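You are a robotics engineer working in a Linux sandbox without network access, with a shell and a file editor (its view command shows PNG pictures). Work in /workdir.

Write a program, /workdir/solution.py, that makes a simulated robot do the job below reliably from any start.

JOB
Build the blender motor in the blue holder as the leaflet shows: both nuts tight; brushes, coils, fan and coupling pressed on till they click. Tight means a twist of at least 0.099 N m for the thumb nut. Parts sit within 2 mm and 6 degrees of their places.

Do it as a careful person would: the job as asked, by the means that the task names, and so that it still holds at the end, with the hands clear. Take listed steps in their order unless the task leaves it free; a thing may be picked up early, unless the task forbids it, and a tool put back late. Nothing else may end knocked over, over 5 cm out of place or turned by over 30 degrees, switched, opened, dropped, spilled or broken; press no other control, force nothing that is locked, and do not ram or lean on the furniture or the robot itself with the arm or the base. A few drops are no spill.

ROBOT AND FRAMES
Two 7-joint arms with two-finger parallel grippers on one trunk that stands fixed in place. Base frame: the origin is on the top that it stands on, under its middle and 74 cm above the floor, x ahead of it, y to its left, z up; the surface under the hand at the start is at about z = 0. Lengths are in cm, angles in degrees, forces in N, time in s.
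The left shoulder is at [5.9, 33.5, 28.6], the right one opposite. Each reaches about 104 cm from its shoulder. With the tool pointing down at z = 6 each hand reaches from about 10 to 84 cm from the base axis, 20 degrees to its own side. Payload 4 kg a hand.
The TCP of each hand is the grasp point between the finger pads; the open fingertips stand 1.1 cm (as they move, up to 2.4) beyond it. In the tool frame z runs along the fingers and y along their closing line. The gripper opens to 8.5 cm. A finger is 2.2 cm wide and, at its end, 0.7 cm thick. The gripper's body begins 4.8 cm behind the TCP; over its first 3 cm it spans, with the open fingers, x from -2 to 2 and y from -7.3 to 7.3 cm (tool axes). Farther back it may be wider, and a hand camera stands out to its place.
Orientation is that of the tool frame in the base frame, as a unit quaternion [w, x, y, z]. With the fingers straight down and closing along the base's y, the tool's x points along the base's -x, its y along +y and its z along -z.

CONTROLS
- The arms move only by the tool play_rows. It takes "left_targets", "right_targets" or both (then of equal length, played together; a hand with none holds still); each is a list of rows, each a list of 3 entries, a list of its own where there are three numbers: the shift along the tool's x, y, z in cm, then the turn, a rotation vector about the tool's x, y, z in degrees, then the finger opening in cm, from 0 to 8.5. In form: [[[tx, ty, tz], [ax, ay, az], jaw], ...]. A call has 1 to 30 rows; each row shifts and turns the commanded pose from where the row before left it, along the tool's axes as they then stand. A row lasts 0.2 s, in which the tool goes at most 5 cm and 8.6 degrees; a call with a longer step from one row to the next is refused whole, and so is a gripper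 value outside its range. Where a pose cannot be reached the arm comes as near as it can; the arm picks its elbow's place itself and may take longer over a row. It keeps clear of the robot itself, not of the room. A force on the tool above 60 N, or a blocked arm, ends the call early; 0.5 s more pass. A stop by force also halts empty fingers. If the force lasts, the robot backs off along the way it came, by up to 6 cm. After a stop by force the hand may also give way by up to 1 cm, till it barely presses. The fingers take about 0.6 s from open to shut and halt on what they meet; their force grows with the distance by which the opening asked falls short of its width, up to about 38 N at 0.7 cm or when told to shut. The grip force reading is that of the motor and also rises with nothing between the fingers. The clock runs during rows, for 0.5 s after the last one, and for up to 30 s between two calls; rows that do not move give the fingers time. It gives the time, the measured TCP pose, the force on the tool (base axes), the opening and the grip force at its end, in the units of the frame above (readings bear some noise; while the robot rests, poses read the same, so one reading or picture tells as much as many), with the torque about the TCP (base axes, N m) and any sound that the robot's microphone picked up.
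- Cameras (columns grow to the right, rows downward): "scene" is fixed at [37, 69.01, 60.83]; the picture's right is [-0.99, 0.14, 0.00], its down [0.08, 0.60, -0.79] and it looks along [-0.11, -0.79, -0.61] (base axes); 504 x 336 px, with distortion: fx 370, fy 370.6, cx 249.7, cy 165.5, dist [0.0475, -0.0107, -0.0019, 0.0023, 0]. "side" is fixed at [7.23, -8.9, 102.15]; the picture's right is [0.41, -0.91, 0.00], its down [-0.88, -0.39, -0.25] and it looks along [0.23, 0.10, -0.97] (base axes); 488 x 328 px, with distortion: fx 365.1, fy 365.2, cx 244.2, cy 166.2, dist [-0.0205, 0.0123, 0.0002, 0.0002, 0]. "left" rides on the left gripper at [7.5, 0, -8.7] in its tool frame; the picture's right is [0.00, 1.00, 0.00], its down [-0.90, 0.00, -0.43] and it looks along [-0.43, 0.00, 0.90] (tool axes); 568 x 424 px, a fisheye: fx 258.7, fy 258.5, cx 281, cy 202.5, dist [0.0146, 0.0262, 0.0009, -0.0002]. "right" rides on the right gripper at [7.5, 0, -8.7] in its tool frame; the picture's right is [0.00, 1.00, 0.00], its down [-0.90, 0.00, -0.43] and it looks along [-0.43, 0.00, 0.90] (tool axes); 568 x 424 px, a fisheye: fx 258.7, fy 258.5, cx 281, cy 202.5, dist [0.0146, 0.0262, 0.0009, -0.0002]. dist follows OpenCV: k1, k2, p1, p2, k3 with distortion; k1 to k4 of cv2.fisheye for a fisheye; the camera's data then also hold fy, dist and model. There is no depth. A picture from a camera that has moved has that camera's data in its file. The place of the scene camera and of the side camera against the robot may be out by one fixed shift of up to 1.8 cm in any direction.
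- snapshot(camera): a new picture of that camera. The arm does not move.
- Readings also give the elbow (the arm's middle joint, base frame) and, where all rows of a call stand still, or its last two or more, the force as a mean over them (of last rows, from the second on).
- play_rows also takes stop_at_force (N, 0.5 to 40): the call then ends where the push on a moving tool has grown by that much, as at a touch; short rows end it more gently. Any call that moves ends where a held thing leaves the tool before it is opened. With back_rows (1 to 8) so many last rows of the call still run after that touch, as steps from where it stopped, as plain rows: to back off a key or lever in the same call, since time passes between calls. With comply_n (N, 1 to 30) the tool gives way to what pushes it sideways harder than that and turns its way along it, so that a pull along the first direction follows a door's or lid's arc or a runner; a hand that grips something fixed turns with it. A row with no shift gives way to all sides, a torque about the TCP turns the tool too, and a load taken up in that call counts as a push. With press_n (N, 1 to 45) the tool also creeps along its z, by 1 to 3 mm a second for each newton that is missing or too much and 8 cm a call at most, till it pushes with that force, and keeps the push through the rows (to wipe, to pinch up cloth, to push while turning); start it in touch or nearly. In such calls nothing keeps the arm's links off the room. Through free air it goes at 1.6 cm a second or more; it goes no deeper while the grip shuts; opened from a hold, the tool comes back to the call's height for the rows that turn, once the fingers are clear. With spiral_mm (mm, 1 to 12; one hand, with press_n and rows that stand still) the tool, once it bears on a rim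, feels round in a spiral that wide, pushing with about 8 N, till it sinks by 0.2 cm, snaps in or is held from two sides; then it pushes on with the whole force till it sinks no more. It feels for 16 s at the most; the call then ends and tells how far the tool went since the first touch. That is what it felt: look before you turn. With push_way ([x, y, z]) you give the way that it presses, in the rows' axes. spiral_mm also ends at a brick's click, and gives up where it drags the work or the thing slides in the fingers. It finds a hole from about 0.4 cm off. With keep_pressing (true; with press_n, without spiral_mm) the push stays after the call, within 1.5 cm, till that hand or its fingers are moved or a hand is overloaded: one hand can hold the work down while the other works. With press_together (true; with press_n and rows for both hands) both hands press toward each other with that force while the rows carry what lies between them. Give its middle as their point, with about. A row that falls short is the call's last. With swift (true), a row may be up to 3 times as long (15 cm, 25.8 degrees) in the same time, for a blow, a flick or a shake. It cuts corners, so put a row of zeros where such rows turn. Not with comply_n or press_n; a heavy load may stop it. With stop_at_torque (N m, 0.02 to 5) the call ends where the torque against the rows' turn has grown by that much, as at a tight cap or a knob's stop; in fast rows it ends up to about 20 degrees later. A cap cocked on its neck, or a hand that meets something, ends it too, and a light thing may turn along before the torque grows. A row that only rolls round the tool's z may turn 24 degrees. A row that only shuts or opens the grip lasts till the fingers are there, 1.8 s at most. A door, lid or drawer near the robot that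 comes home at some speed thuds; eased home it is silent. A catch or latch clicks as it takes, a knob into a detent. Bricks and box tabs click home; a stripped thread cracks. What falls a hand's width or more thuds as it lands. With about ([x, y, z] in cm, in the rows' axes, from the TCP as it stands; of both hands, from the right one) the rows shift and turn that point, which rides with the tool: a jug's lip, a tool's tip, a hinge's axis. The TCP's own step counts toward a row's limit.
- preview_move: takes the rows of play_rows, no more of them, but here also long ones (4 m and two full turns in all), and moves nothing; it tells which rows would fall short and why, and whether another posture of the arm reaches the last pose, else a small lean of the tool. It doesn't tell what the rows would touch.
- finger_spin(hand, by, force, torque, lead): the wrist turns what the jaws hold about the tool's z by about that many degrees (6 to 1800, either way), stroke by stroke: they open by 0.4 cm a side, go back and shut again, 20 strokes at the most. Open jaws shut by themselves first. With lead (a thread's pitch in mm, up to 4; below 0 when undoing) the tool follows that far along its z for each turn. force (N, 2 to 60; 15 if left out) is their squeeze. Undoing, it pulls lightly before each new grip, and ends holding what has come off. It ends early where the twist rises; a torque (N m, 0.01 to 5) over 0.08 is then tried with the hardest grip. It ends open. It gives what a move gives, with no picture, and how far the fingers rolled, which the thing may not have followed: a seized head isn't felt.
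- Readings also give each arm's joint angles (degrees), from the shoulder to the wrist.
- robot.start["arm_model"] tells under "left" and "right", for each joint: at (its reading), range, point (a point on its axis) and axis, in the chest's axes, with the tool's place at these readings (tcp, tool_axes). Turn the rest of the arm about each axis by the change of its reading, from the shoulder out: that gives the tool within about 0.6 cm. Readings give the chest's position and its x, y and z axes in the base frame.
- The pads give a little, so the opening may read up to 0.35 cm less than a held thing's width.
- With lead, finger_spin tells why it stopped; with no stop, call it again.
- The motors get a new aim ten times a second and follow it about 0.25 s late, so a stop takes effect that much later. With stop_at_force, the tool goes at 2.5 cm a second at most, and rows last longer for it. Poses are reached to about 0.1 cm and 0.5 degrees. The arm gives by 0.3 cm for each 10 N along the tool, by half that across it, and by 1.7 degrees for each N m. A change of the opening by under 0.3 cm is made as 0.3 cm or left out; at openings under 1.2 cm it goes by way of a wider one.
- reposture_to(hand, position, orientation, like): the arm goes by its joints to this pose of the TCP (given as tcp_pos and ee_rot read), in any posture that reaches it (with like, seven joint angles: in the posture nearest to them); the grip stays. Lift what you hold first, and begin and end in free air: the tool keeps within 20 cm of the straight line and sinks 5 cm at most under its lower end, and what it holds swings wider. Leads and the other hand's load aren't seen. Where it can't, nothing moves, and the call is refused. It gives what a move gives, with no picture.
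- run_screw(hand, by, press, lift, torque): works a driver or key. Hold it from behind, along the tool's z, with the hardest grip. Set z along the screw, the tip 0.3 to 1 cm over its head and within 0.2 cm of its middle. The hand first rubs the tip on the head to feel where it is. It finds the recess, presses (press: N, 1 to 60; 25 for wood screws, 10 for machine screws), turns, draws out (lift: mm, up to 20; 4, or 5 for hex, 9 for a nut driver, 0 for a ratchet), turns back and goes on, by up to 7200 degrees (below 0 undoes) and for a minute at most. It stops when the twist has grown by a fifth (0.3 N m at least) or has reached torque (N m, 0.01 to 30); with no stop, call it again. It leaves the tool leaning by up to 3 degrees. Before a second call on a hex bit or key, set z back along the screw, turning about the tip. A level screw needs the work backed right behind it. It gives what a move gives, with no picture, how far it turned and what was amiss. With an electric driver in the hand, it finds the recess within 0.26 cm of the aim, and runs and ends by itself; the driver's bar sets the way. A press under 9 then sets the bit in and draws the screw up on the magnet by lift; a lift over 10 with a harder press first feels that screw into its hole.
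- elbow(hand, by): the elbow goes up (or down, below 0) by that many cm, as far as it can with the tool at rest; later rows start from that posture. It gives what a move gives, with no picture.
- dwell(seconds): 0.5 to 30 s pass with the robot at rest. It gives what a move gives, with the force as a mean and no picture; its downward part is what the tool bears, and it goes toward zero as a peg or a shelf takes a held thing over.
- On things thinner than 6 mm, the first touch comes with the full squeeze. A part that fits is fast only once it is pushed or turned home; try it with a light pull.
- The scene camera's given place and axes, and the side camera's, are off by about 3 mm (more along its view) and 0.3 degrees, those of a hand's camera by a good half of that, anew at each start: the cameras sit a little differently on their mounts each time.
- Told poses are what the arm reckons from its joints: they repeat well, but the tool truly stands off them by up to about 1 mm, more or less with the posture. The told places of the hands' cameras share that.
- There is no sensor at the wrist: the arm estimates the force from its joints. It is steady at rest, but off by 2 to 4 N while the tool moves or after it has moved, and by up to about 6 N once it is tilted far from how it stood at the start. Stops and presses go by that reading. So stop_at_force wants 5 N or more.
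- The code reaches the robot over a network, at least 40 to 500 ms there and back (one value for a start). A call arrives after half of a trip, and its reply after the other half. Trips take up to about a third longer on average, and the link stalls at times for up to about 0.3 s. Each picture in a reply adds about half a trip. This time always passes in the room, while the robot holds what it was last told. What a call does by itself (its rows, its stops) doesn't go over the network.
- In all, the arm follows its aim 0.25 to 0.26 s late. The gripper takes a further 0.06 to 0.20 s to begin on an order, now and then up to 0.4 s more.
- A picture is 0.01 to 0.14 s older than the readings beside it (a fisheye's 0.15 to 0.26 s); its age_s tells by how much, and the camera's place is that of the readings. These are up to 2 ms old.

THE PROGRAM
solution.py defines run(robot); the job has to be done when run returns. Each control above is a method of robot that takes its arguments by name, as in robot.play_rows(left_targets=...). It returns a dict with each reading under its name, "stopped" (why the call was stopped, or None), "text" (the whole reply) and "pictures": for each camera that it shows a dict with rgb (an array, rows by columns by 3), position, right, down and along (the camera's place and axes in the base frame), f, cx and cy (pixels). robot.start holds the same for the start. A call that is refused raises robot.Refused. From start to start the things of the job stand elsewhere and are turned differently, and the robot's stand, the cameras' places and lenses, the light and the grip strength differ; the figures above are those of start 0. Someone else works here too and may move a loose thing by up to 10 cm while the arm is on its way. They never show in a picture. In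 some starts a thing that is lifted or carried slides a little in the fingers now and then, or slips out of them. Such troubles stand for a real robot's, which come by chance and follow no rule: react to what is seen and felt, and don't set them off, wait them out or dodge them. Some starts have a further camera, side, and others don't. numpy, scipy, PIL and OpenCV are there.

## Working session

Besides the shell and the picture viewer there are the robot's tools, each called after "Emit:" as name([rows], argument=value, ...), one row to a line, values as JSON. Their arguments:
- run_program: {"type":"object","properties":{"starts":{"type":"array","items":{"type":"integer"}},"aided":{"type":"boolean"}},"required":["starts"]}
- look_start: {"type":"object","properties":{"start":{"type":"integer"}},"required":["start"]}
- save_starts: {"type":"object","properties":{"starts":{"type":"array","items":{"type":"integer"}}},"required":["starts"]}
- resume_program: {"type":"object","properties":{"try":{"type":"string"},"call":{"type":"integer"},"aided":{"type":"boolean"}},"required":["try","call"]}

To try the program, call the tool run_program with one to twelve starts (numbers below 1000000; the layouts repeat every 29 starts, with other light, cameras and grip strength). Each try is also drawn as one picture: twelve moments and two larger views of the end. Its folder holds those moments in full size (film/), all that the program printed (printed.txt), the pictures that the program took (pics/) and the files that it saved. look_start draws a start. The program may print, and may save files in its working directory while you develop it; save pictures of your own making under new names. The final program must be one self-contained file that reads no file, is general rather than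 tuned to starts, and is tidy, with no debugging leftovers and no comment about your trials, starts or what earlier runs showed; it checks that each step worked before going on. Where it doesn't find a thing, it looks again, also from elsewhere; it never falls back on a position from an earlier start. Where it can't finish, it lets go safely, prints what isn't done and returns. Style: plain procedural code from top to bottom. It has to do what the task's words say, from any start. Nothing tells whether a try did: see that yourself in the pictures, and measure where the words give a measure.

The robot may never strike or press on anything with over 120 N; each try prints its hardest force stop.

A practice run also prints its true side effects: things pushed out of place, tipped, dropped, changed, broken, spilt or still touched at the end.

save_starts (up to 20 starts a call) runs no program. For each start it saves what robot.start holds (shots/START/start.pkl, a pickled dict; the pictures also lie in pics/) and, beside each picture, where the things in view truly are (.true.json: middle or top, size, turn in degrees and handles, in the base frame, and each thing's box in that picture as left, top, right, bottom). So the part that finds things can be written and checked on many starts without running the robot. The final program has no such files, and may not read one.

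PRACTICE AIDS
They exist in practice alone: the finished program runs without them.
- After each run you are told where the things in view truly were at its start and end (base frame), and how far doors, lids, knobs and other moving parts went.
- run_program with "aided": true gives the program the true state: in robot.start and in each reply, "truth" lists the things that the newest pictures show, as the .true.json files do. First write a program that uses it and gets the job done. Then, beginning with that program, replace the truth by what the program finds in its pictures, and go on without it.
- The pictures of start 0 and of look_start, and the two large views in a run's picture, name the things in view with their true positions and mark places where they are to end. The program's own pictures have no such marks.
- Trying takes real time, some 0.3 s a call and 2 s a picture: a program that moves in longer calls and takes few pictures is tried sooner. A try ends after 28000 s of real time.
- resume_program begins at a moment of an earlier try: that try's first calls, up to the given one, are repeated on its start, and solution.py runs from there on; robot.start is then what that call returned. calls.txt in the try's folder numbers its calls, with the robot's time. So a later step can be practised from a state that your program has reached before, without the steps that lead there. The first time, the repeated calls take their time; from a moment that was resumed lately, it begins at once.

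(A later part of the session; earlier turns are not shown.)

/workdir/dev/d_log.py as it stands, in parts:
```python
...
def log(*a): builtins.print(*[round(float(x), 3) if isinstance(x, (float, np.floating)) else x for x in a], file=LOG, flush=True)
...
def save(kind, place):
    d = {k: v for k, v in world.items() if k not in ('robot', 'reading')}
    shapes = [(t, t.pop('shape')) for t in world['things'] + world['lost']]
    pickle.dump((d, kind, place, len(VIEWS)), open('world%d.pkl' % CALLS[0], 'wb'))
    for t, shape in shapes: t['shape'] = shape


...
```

```bash
cd /workdir/dev && cat > br.sh <<'EOF'
#!/bin/bash
grep -v '\. view' ../runs/$1/log.txt | sed -n "/step $2/,\$p" | grep -E "press_n|^pressed|TROUBLE|^left|heard|^seat|host|=== step|60 N|blocked" | sed "s/, 'push_way': \[[^]]*\]//; s/play . 6//; s/  */ /g; s/the commanded.*//; s/truth carbon brush/   T/; s/truth choke coil/   T/; s/\[ /[/g; s/ \]/]/g" | cut -c1-${4:-135} | head -${3:-40}
EOF
chmod +x br.sh; ./br.sh 029_start1 brush 62; grep -h -c refused ../runs/029*/log.txt
```

```text
=== step brush 0 call 445
left [0. 0.03 -0.03] mouth 0.4 0 0
=== step brush 1 call 479
seat plate [0.02 -0.01 0.02] [0.68 0.01 -0.13] q 0.699 true [0. -0.1 0.] 0 tool x [-0.01 -1. -0.]
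   T off [-0.1 -0.11 0.04] tilt 0 yaw -1.0 z [6.7, 8.3] | host [-0.1 1.9 0.6] tilt 3 [6.6, 7.3]
left [0.01 0.06 0.02] mouth 1.0 0 0
 . 511 t908 {'press_n': 12} [50.07 6.91 9.51] F [-2. 2. 12.] w 1.2 42.6 stops so far: 4
   T off [-0.11 -0.08 0.01] tilt 0 yaw 0.0 z [6.5, 8.1] | host [0. 1.9 0.4] tilt 6 [6.4, 7.4]
 . 512 t910 {'press_n': 18} [50.08 6.89 9.5] F [-2. 3. 17.] w 1.2 43.2 stops so far: 4
   T off [-0.02 -0.06 0.02] tilt 0 yaw 0.0 z [6.5, 8.1] | host [0.1 1.9 0.4] tilt 6 [6.4, 7.4]
 . 513 t912 {'press_n': 24} [50.06 6.89 9.43] F [-2. 5. 25.] w 1.2 42.0 stops so far: 4
   T off [-0. -0.06 0.09] tilt 1 yaw 0.0 z [6.4, 8.1] | host [0.1 1.9 0.4] tilt 7 [6.3, 7.4]
 . 514 t914 {'press_n': 30} [50.06 6.89 9.38] F [-2. 5. 30.] w 1.2 43.5 heard: snap | stops so far: 4
   T off [-0.09 -0.05 0.04] tilt 2 yaw 0.0 z [6.4, 8.0] | host [0. 1.9 0.3] tilt 6 [6.4, 7.3]
pressed [0.1 0. -0.23] True
   T off [-0.09 -0.05 0.04] tilt 2 yaw 0.0 z [6.4, 8.0] | host [0. 1.9 0.3] tilt 6 [6.4, 7.3]
   T off [0.02 -0.09 0.03] tilt 4 yaw 0.0 z [6.4, 8.2] | host [0. 1.9 0.4] tilt 4 [6.5, 7.3]
=== step brush 2 call 522
=== step brush 0 call 522
left [0.06 -0.02 -0.04] mouth 0.4 0 0
=== step brush 1 call 559
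seat plate [-0.03 0.03 0.12] [-3.67 -0.01 -0.18] q 0.638 true [-0.04 -0.09 -0.] 4 tool x [0. -1. 0.01]
   T off [-0.03 -0.04 0.04] tilt 1 yaw 0.0 z [6.7, 8.3] | host [-0. -1.8 0.6] tilt 2 [6.6, 7.2]
left [-0.02 0. 0.02] mouth 1.0 0 0
 . 590 t1020 {'press_n': 12} [50.08 3.26 9.55] F [-3. 0. 11.] w 1.2 43.0 stops so far: 4
   T off [0.03 -0.09 0.] tilt 1 yaw 0.0 z [6.5, 8.1] | host [0.1 -1.9 0.4] tilt 6 [6.4, 7.4]
 . 591 t1022 {'press_n': 18} [50.11 3.24 9.52] F [-5. 1. 18.] w 1.2 42.4 stops so far: 4
   T off [-0. -0.07 0.03] tilt 1 yaw 0.0 z [6.5, 8.1] | host [-0. -1.9 0.4] tilt 6 [6.4, 7.4]
 . 592 t1024 {'press_n': 24} [50.16 3.23 9.49] F [-6. 1. 24.] w 1.2 42.8 stops so far: 4
   T off [-0.05 -0.06 0.06] tilt 1 yaw 0.0 z [6.5, 8.1] | host [-0. -1.9 0.4] tilt 6 [6.4, 7.4]
 . 593 t1026 {'press_n': 30} [50.16 3.21 9.44] F [-5. 1. 29.] w 1.2 42.5 stops so far: 4
   T off [-0.06 -0.04 0.01] tilt 0 yaw 0.0 z [6.4, 8.1] | host [-0. -1.8 0.3] tilt 7 [6.3, 7.4]
pressed [0.12 -0.1 -0.2] False
   T off [-0.06 -0.04 0.01] tilt 0 yaw 0.0 z [6.4, 8.1] | host [-0. -1.8 0.3] tilt 7 [6.3, 7.4]
   T off [0.04 -0.04 -0.02] tilt 0 yaw 0.0 z [6.7, 8.3] | host [0.1 -1.8 0.6] tilt 0 [6.7, 7.1]
=== step brush 2 call 601
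 . 613 t1054 {'press_n': 10} [50.12 3.14 11.18] F [1. 0. 10.] w 0.0 34.6 stops so far: 4
   T off [0.06 -0.01 -0.01] tilt 0 yaw 1.0 z [6.7, 8.3] | host [-0. -1.8 0.6] tilt 0 [6.7, 7.1]
 . 614 t1056 {'press_n': 20} [50.24 3.09 11.19] F [0. -0. 19.] w 0.0 34.5 stops so far: 4
   T off [0.06 -0.11 -0.01] tilt 1 yaw 0.0 z [6.7, 8.3] | host [-0. -1.9 0.6] tilt 1 [6.7, 7.1]
 . 615 t1058 {'press_n': 28} [50.24 3.08 11.18] F [0. -1. 28.] w 0.0 34.9 stops so far: 4
   T off [0.06 -0.11 -0.01] tilt 0 yaw 0.0 z [6.7, 8.3] | host [-0. -1.9 0.6] tilt 0 [6.7, 7.1]
 . 616 t1060 {'press_n': 35} [50.1 3.13 11.15] F [1. -2. 35.] w 0.0 34.6 stops so far: 4
   T off [0.06 -0.01 -0.01] tilt 0 yaw 0.0 z [6.7, 8.3] | host [-0. -1.8 0.6] tilt 0 [6.7, 7.1]
 . 617 t1061 {'press_n': 42} [50.14 3.12 11.17] F [1. -2. 42.] w 0.0 34.4 stops so far: 4
   T off [0.06 -0.01 -0.01] tilt 0 yaw 0.0 z [6.7, 8.3] | host [-0. -1.8 0.6] tilt 0 [6.7, 7.1]
   T off [0.03 -0.02 0.03] tilt 0 yaw 0.0 z [6.7, 8.3] | host [-0. -1.8 0.6] tilt 0 [6.7, 7.1]
=== step brush 3 call 624
 . 635 t1081 {'press_n': 10} [50.03 3.13 11.23] F [-0. -0. 10.] w 0.0 34.4 stops so far: 4
   T off [0.05 -0.08 0.03] tilt 0 yaw 1.0 z [6.7, 8.3] | host [-0. -1.9 0.6] tilt 0 [6.7, 7.1]
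 . 636 t1083 {'press_n': 20} [50.11 3.01 11.23] F [-0. 0. 20.] w 0.0 34.1 stops so far: 4
   T off [0.15 -0.08 0.03] tilt 1 yaw 1.0 z [6.7, 8.3] | host [0.1 -1.9 0.6] tilt 1 [6.6, 7.1]
 . 637 t1085 {'press_n': 28} [50.15 3.08 11.2] F [-1. -1. 28.] w 0.0 34.1 stops so far: 4
   T off [0.15 -0.08 0.03] tilt 0 yaw 1.0 z [6.7, 8.3] | host [0.1 -1.9 0.6] tilt 0 [6.7, 7.1]
 . 638 t1086 {'press_n': 35} [50.04 3.1 11.18] F [-1. -1. 35.] w 0.0 34.7 stops so far: 4
   T off [0.15 0.02 0.03] tilt 0 yaw 1.0 z [6.7, 8.3] | host [0.1 -1.8 0.6] tilt 0 [6.7, 7.1]
 . 639 t1088 {'press_n': 42} [50.11 3.07 11.16] F [-1. -2. 42.] w 0.0 34.5 stops so far: 4
   T off [0.15 0.02 0.03] tilt 0 yaw 1.0 z [6.7, 8.3] | host [0.1 -1.8 0.6] tilt 0 [6.7, 7.1]
   T off [0.01 0. -0.01] tilt 0 yaw 1.0 z [6.7, 8.3] | host [-0. -1.8 0.6] tilt 0 [6.7, 7.1]
=== step brush 4 call 644
 . 655 t1106 {'press_n': 10} [50.07 3.06 11.22] F [-0. -0. 10.] w 0.0 34.5 stops so far: 4
   T off [0.03 -0.09 -0.02] tilt 1 yaw 0.0 z [6.7, 8.3] | host [-0. -1.9 0.6] tilt 1 [6.7, 7.1]
0
0
0
0
```

```bash
cd /workdir/dev && for s in 7 13 2; do echo == $s; grep -v '\. view' ../runs/029_start$s/log.txt | grep -B3 -E 'stopped|stop' | grep -B3 -E "above|limit|60|blocked" | grep -v "as much as was asked" | grep -B3 -i "force on\|blocked" | cut -c1-260 | head -12; done
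```

```text
== 7
   . 26 t61 repo l 0  [34.71 66.64 39.48] F [ 2.  2. -1.] w 8.51 0.0 [   2   22   67   76  -10   88 -110]  
   . 27 t64 repo l 0  [11.97 65.99 41.98] F [ 2.  0. -0.] w 8.51 0.0 [  -7   19  102   84  -19   99 -154]  
   . 28 t68 repo r 0  [ 22.61 -59.41  33.24] F [ -7. -24.  22.] w 7.84 0.1 [ -23   20   53   88  -12  100 -136]  
   . 29 t69 repo r 0  [ 23.49 -59.19  33.46] F [ -2. -20.  22.] w 7.87 0.0 [ -31   21   42   85  -12  103 -128] stopped (right hand): the force on the tool passed its limit at 70 N (the readings are from after the stop); the commanded pose is now the measured 
   . 30 t71 repo r 0  [ 24.01 -58.05  33.04] F [ 0. -4. 10.] w 7.01 4.0 [ -35   19   23   86   -2  102 -126] stopped (right hand): the force on the tool passed its limit at 66 N (the readings are from after the stop); the commanded pose is now the measured one
   . 31 t73 play r 2  [ 23.95 -57.96  35.61] F [-2. -1.  0.] w 8.48 0.3   stops so far: 2, the hardest at 70 N
   . 32 t75 repo r 0  [ 24.86 -56.4   34.06] F [-2. -3. -1.] w 8.48 0.0 [ -42   19   -3   85   12  104 -117] stopped (right hand): the arm was blocked (hand on something outside); the commanded pose is now the measured one stops so far: 3, the hardest at 70 N 
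--
   . 101 t233 repo l 0  [23.58 66.96 35.4 ] F [ 2.  2. -0.] w 8.51 0.1 [  -4   22   77   87  -13   88 -106]  stops so far: 3, the hardest at 70 N
   . 102 t236 repo l 0  [12.   66.02 42.02] F [ 1.  1. -0.] w 8.51 0.1 [  -7   19  102   84  -19   99 -154]  stops so far: 3, the hardest at 70 N
   . 103 t240 repo r 0  [ 25.67 -59.76  38.05] F [-2. -2. -0.] w 8.48 0.0 [   2   17   76   86  -13   98 -109]  stops so far: 3, the hardest at 70 N
   . 104 t243 repo r 0  [ 31.36 -56.24  36.63] F [ 1. -4.  0.] w 8.51 0.6 [  7  18  57  84  -1  96 -73] stopped (right hand): the arm was blocked (hand on something outside); the commanded pose is now the measured one stops so far: 4, the hardest at 70 N | sto
== 13
   . 26 t60 repo l 0  [34.7  66.61 39.51] F [-0.  1.  0.] w 8.51 0.1 [   2   22   67   76  -10   88 -110]  
   . 27 t63 repo l 0  [12.01 66.01 42.02] F [-1.  1. -0.] w 8.51 0.1 [  -7   19  102   84  -19   99 -154]  
   . 28 t66 repo r 0  [ 22.73 -58.46  32.27] F [-1.  0.  0.] w 8.51 0.1 [ -20   19   53   91  -12   98 -137]  
   . 29 t68 repo r 0  [ 24.86 -54.72  29.59] F [-3. -1. -0.] w 8.51 0.1 [ -38   20   14   92   -2   97 -122] stopped (right hand): the force on the tool passed its limit at 72 N (the readings are from after the stop); the commanded pose is now the measured one
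   . 30 t70 repo r 0  [ 23.78 -55.98  29.77] F [-1.  1. -0.] w 8.51 0.2 [ -46   20   -2   92    8   97 -114] stopped (right hand): the arm was blocked (hand on something outside); the commanded pose is now the measured one stops so far: 2, the hardest at 72 N 
   . 31 t72 repo r 0  [ 23.25 -57.47  29.97] F [-1.  2. -1.] w 8.51 0.1 [ -51   20  -16   93   18   97 -107] stopped (right hand): the arm was blocked (hand on something outside); the commanded pose is now the measured one stops so far: 3, the hardest at 72 N 
   . 32 t73 play r 3  [ 23.29 -57.43  35.99] F [-1.  1.  0.] w 8.51 0.2   stops so far: 3, the hardest at 72 N
   . 33 t75 repo r 0  [ 24.8  -57.4   35.14] F [-2.  0.  1.] w 8.57 0.5 [-55  18 -34  90  29 104 -99] stopped (right hand): the arm was blocked (hand on something outside); the commanded pose is now the measured one stops so far: 4, the hardest at 72 N | stopp
--
   . 163 t360 repo l 0  [33.96 62.99 34.52] F [-1.  1. -2.] w 1.27 0.0 [   0   24   62   82  -11   88 -113]  stops so far: 4, the hardest at 72 N
   . 164 t362 repo l 0  [11.96 65.98 41.99] F [-0.  1. -1.] w 1.27 0.1 [  -7   19  102   84  -19   99 -154]  stops so far: 4, the hardest at 72 N
   . 165 t366 repo r 0  [ 30.94 -59.53  37.96] F [-1.  0. -0.] w 2.03 0.1 [  12   18   75   84  -11   93 -114]  stops so far: 4, the hardest at 72 N
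== 2
   . 26 t57 repo l 0  [34.69 66.63 39.47] F [-1.  0.  1.] w 8.52 0.1 [   2   22   67   76  -10   88 -110]  
   . 27 t60 repo l 0  [11.97 66.   42.05] F [ 0. -1.  0.] w 8.52 0.0 [  -7   19  102   84  -19   99 -154]  
   . 28 t63 repo r 0  [ 22.84 -58.52  32.26] F [1. 0. 1.] w 8.52 0.1 [ -20   19   53   91  -11   97 -138]  
   . 29 t65 repo r 0  [ 21.64 -58.07  31.81] F [ 1. -2.  2.] w 8.56 0.8 [ -28   17   32   92    1   97 -131] stopped (right hand): the force on the tool passed its limit at 60 N (the readings are from after the stop); the commanded pose is now the measured one
   . 30 t67 repo r 0  [ 20.89 -59.06  32.14] F [-0.  0.  0.] w 8.52 0.2 [ -37   18   13   90   11   98 -125] stopped (right hand): the arm was blocked (hand on something outside); the commanded pose is now the measured one stops so far: 2, the hardest at 60 N 
   . 31 t68 repo r 0  [ 20.4  -60.22  32.53] F [-2.  1. -1.] w 8.52 0.0 [ -42   18   -1   91   21   98 -120] stopped (right hand): the arm was blocked (hand on something outside); the commanded pose is now the measured one stops so far: 3, the hardest at 60 N 
   . 32 t69 play r 2  [ 20.17 -60.26  36.02] F [ 0. -2. -0.] w 8.52 0.0   stops so far: 3, the hardest at 60 N
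   . 33 t71 repo r 0  [ 20.82 -60.62  35.83] F [ 1. -0.  1.] w 8.52 0.1 [ -48   17  -18   91   31  103 -111] stopped (right hand): the arm was blocked (hand on something outside); the commanded pose is now the measured one stops so far: 4, the hardest at 60 N 
```

```bash
cd /workdir/dev && python3 - <<'EOF'
from PIL import Image
import glob
ims=[]
for s in (7,13,0,3):
    for c in ('scene',):
        f=glob.glob(f'/workdir/shots/{s}/pics/*{c}.png')[0]; ims.append(Image.open(f).convert('RGB').resize((640,427)))
W=Image.new('RGB',(1280,854))
for i,im in enumerate(ims): W.paste(im,(640*(i%2),427*(i//2)))
W.save('/tmp/v.png')
EOF
grep -h 'fixture leaflet' ../runs/029*/log.txt ../runs/027*/log.txt | cut -c1-150; sed -n 1,40p ../runs/029_start7/log.txt | grep repo | cut -c1-130
```

```text
fixture leaflet 1.42 [ 55.8 -22.4] 172.0 -> [ 56.5  -22.65  -0.  ] 170.371 q 0.704
fixture leaflet 1.433 [ 61.8 -12.2] -176.0 -> [ 61.64 -12.66   0.  ] -175.642 q 0.627
fixture leaflet 1.394 [ 47.4 -18.2] 176.0 -> [ 46.92 -18.93   0.  ] 176.722 q 0.64
fixture leaflet 1.381 [ 53.4 -14.6] 176.0 -> [ 54.14 -14.8    0.  ] 174.132 q 0.556
fixture leaflet 1.515 [52.2  3.4] -96.0 -> [51.83  3.84 -0.12] -96.099 q 0.572
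fixture leaflet 1.441 [ 55.8 -22.4] 172.0 -> [ 56.49 -22.66  -0.02] 170.38 q 0.705
fixture leaflet 1.373 [52.2 22.6] -12.0 -> [52.21 23.01 -0.09] -11.014 q 0.543
fixture leaflet 1.432 [ 61.2 -12.2] -176.0 -> [ 61.68 -12.62   0.07] -175.776 q 0.644
fixture leaflet 1.398 [ 47.4 -18.2] 176.0 -> [ 46.87 -18.84   0.05] 176.924 q 0.688
fixture leaflet 1.369 [54.  16.6] 8.0 -> [54.31 17.39 -0.06] 9.68 q 0.58
fixture leaflet 1.347 [ 49.2 -22.4] -176.0 -> [ 48.66 -22.89   0.  ] -174.696 q 0.686
fixture leaflet 1.395 [ 53.4 -14.6] 176.0 -> [ 54.15 -14.79  -0.05] 174.101 q 0.627
   . 4 t8 repo r 0  [ 48.75 -23.94  38.77] F [-3.  0.  0.] w 8.51 0.1 [  6  22 -13  65   7 100  91]  
   . 5 t11 repo r 0  [ 47.44 -37.65  37.36] F [-1. -2. -1.] w 8.51 0.0 [ 2 21  9 69  1 99 42]  
   . 6 t15 repo r 0  [ 41.91 -49.68  37.21] F [-2. -1. -1.] w 8.51 0.1 [-2 20 29 73 -3 99 -8]  
   . 7 t18 repo r 0  [ 33.33 -58.71  38.15] F [-1.  0.  1.] w 8.51 0.1 [ -4  19  52  77  -8  99 -58]  
   . 8 t22 repo r 0  [ 22.98 -64.21  39.86] F [-1. -0.  0.] w 8.51 0.0 [  -6   18   75   81  -13   99 -107]  
   . 9 t25 repo r 0  [ 12.01 -66.04  41.98] F [-1. -1.  0.] w 8.51 0.1 [  -7   19  102   84  -19   99 -153]  
   . 10 t28 repo l 0  [42.01 27.12 41.63] F [ 1.  0. -0.] w 8.51 0.1 [-47  33 -99  78  32 102 100]  
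   . 11 t31 repo l 0  [36.62 24.63 41.53] F [ 1. -1.  0.] w 8.51 0.1 [ -54   31 -109   86   28   99   59]  
   . 12 t34 repo l 0  [30.97 22.91 40.51] F [2. 0. 1.] w 8.51 0.1 [ -62   30 -120   94   24   96   17]  
   . 13 t37 repo l 0  [25.34 21.97 38.65] F [2. 1. 0.] w 8.51 0.1 [ -69   28 -131  103   20   93  -26]  
   . 14 t40 repo l 0  [19.93 22.   35.98] F [ 1. -1. -1.] w 8.51 0.0 [ -77   26 -141  111   16   91  -68]  
   . 16 t43 repo l 0  [29.14 17.9  36.19] F [ 0.  0. -1.] w 8.51 0.1 [ -51   23 -108   99   19   89  -59]  
   . 17 t45 repo l 0  [36.03 14.03 35.98] F [ 1.  0. -1.] w 8.51 0.0 [-26  22 -82  89  22  88 -57]  
   . 19 t48 repo l 0  [45.85 16.72 34.22] F [ 1. -0.  0.] w 8.51 0.1 [ -9  26 -47  75  15  90 -37]  
   . 20 t51 repo l 0  [53.97 21.98 35.96] F [ 2. -1. -1.] w 8.51 0.0 [  8  26  -9  64   4  91 -16]  
   . 22 t53 repo l 0  [70.03 14.03 35.97] F [-0.  0.  2.] w 8.51 0.0 [ 24  33   8  57   4  67 -20]  
   . 25 t58 repo l 0  [59.28 49.1  36.52] F [ 2. -0. -1.] w 8.51 0.1 [ 11  27  35  67  -2  77 -65]  
   . 26 t61 repo l 0  [34.71 66.64 39.48] F [ 2.  2. -1.] w 8.51 0.0 [   2   22   67   76  -10   88 -110]  
   . 27 t64 repo l 0  [11.97 65.99 41.98] F [ 2.  0. -0.] w 8.51 0.0 [  -7   19  102   84  -19   99 -154]  
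   . 28 t68 repo r 0  [ 22.61 -59.41  33.24] F [ -7. -24.  22.] w 7.84 0.1 [ -23   20   53   88  -12  100 -136]  
   . 29 t69 repo r 0  [ 23.49 -59.19  33.46] F [ -2. -20.  22.] w 7.87 0.0 [ -31   21   42   85  -12  103 -128] stopped (right han
   . 30 t71 repo r 0  [ 24.01 -58.05  33.04] F [ 0. -4. 10.] w 7.01 4.0 [ -35   19   23   86   -2  102 -126] stopped (right hand):
   . 32 t75 repo r 0  [ 24.86 -56.4   34.06] F [-2. -3. -1.] w 8.48 0.0 [ -42   19   -3   85   12  104 -117] stopped (right hand):
   . 34 t83 repo r 0  [ 23.08 -47.57  38.44] F [-3. -5.  1.] w 8.48 0.1 [ 10  17  47  91   9 113 -83]  stops so far: 3, the hardes
   . 35 t86 repo r 0  [ 27.79 -42.    34.01] F [-2. -2.  1.] w 8.48 0.1 [-12  20  -1  91   9 110 -78]  stops so far: 3, the hardes
   . 36 t89 repo r 0  [ 29.36 -34.47  33.95] F [-1. -2. -1.] w 8.48 0.0 [-35  23 -51  92  11 109 -76]  stops so far: 3, the hardes
   . 37 t92 repo r 0  [ 26.93 -27.36  38.3 ] F [-1. -1.  0.] w 8.48 0.0 [-55  22 -93  93  12 106 -67]  stops so far: 3, the hardes
   . 38 t95 repo r 0  [ 20.02 -22.03  43.98] F [ 0. -1. -0.] w 8.48 0.0 [ -82   23 -146   96   13  104  -63]  stops so far: 3, the
```

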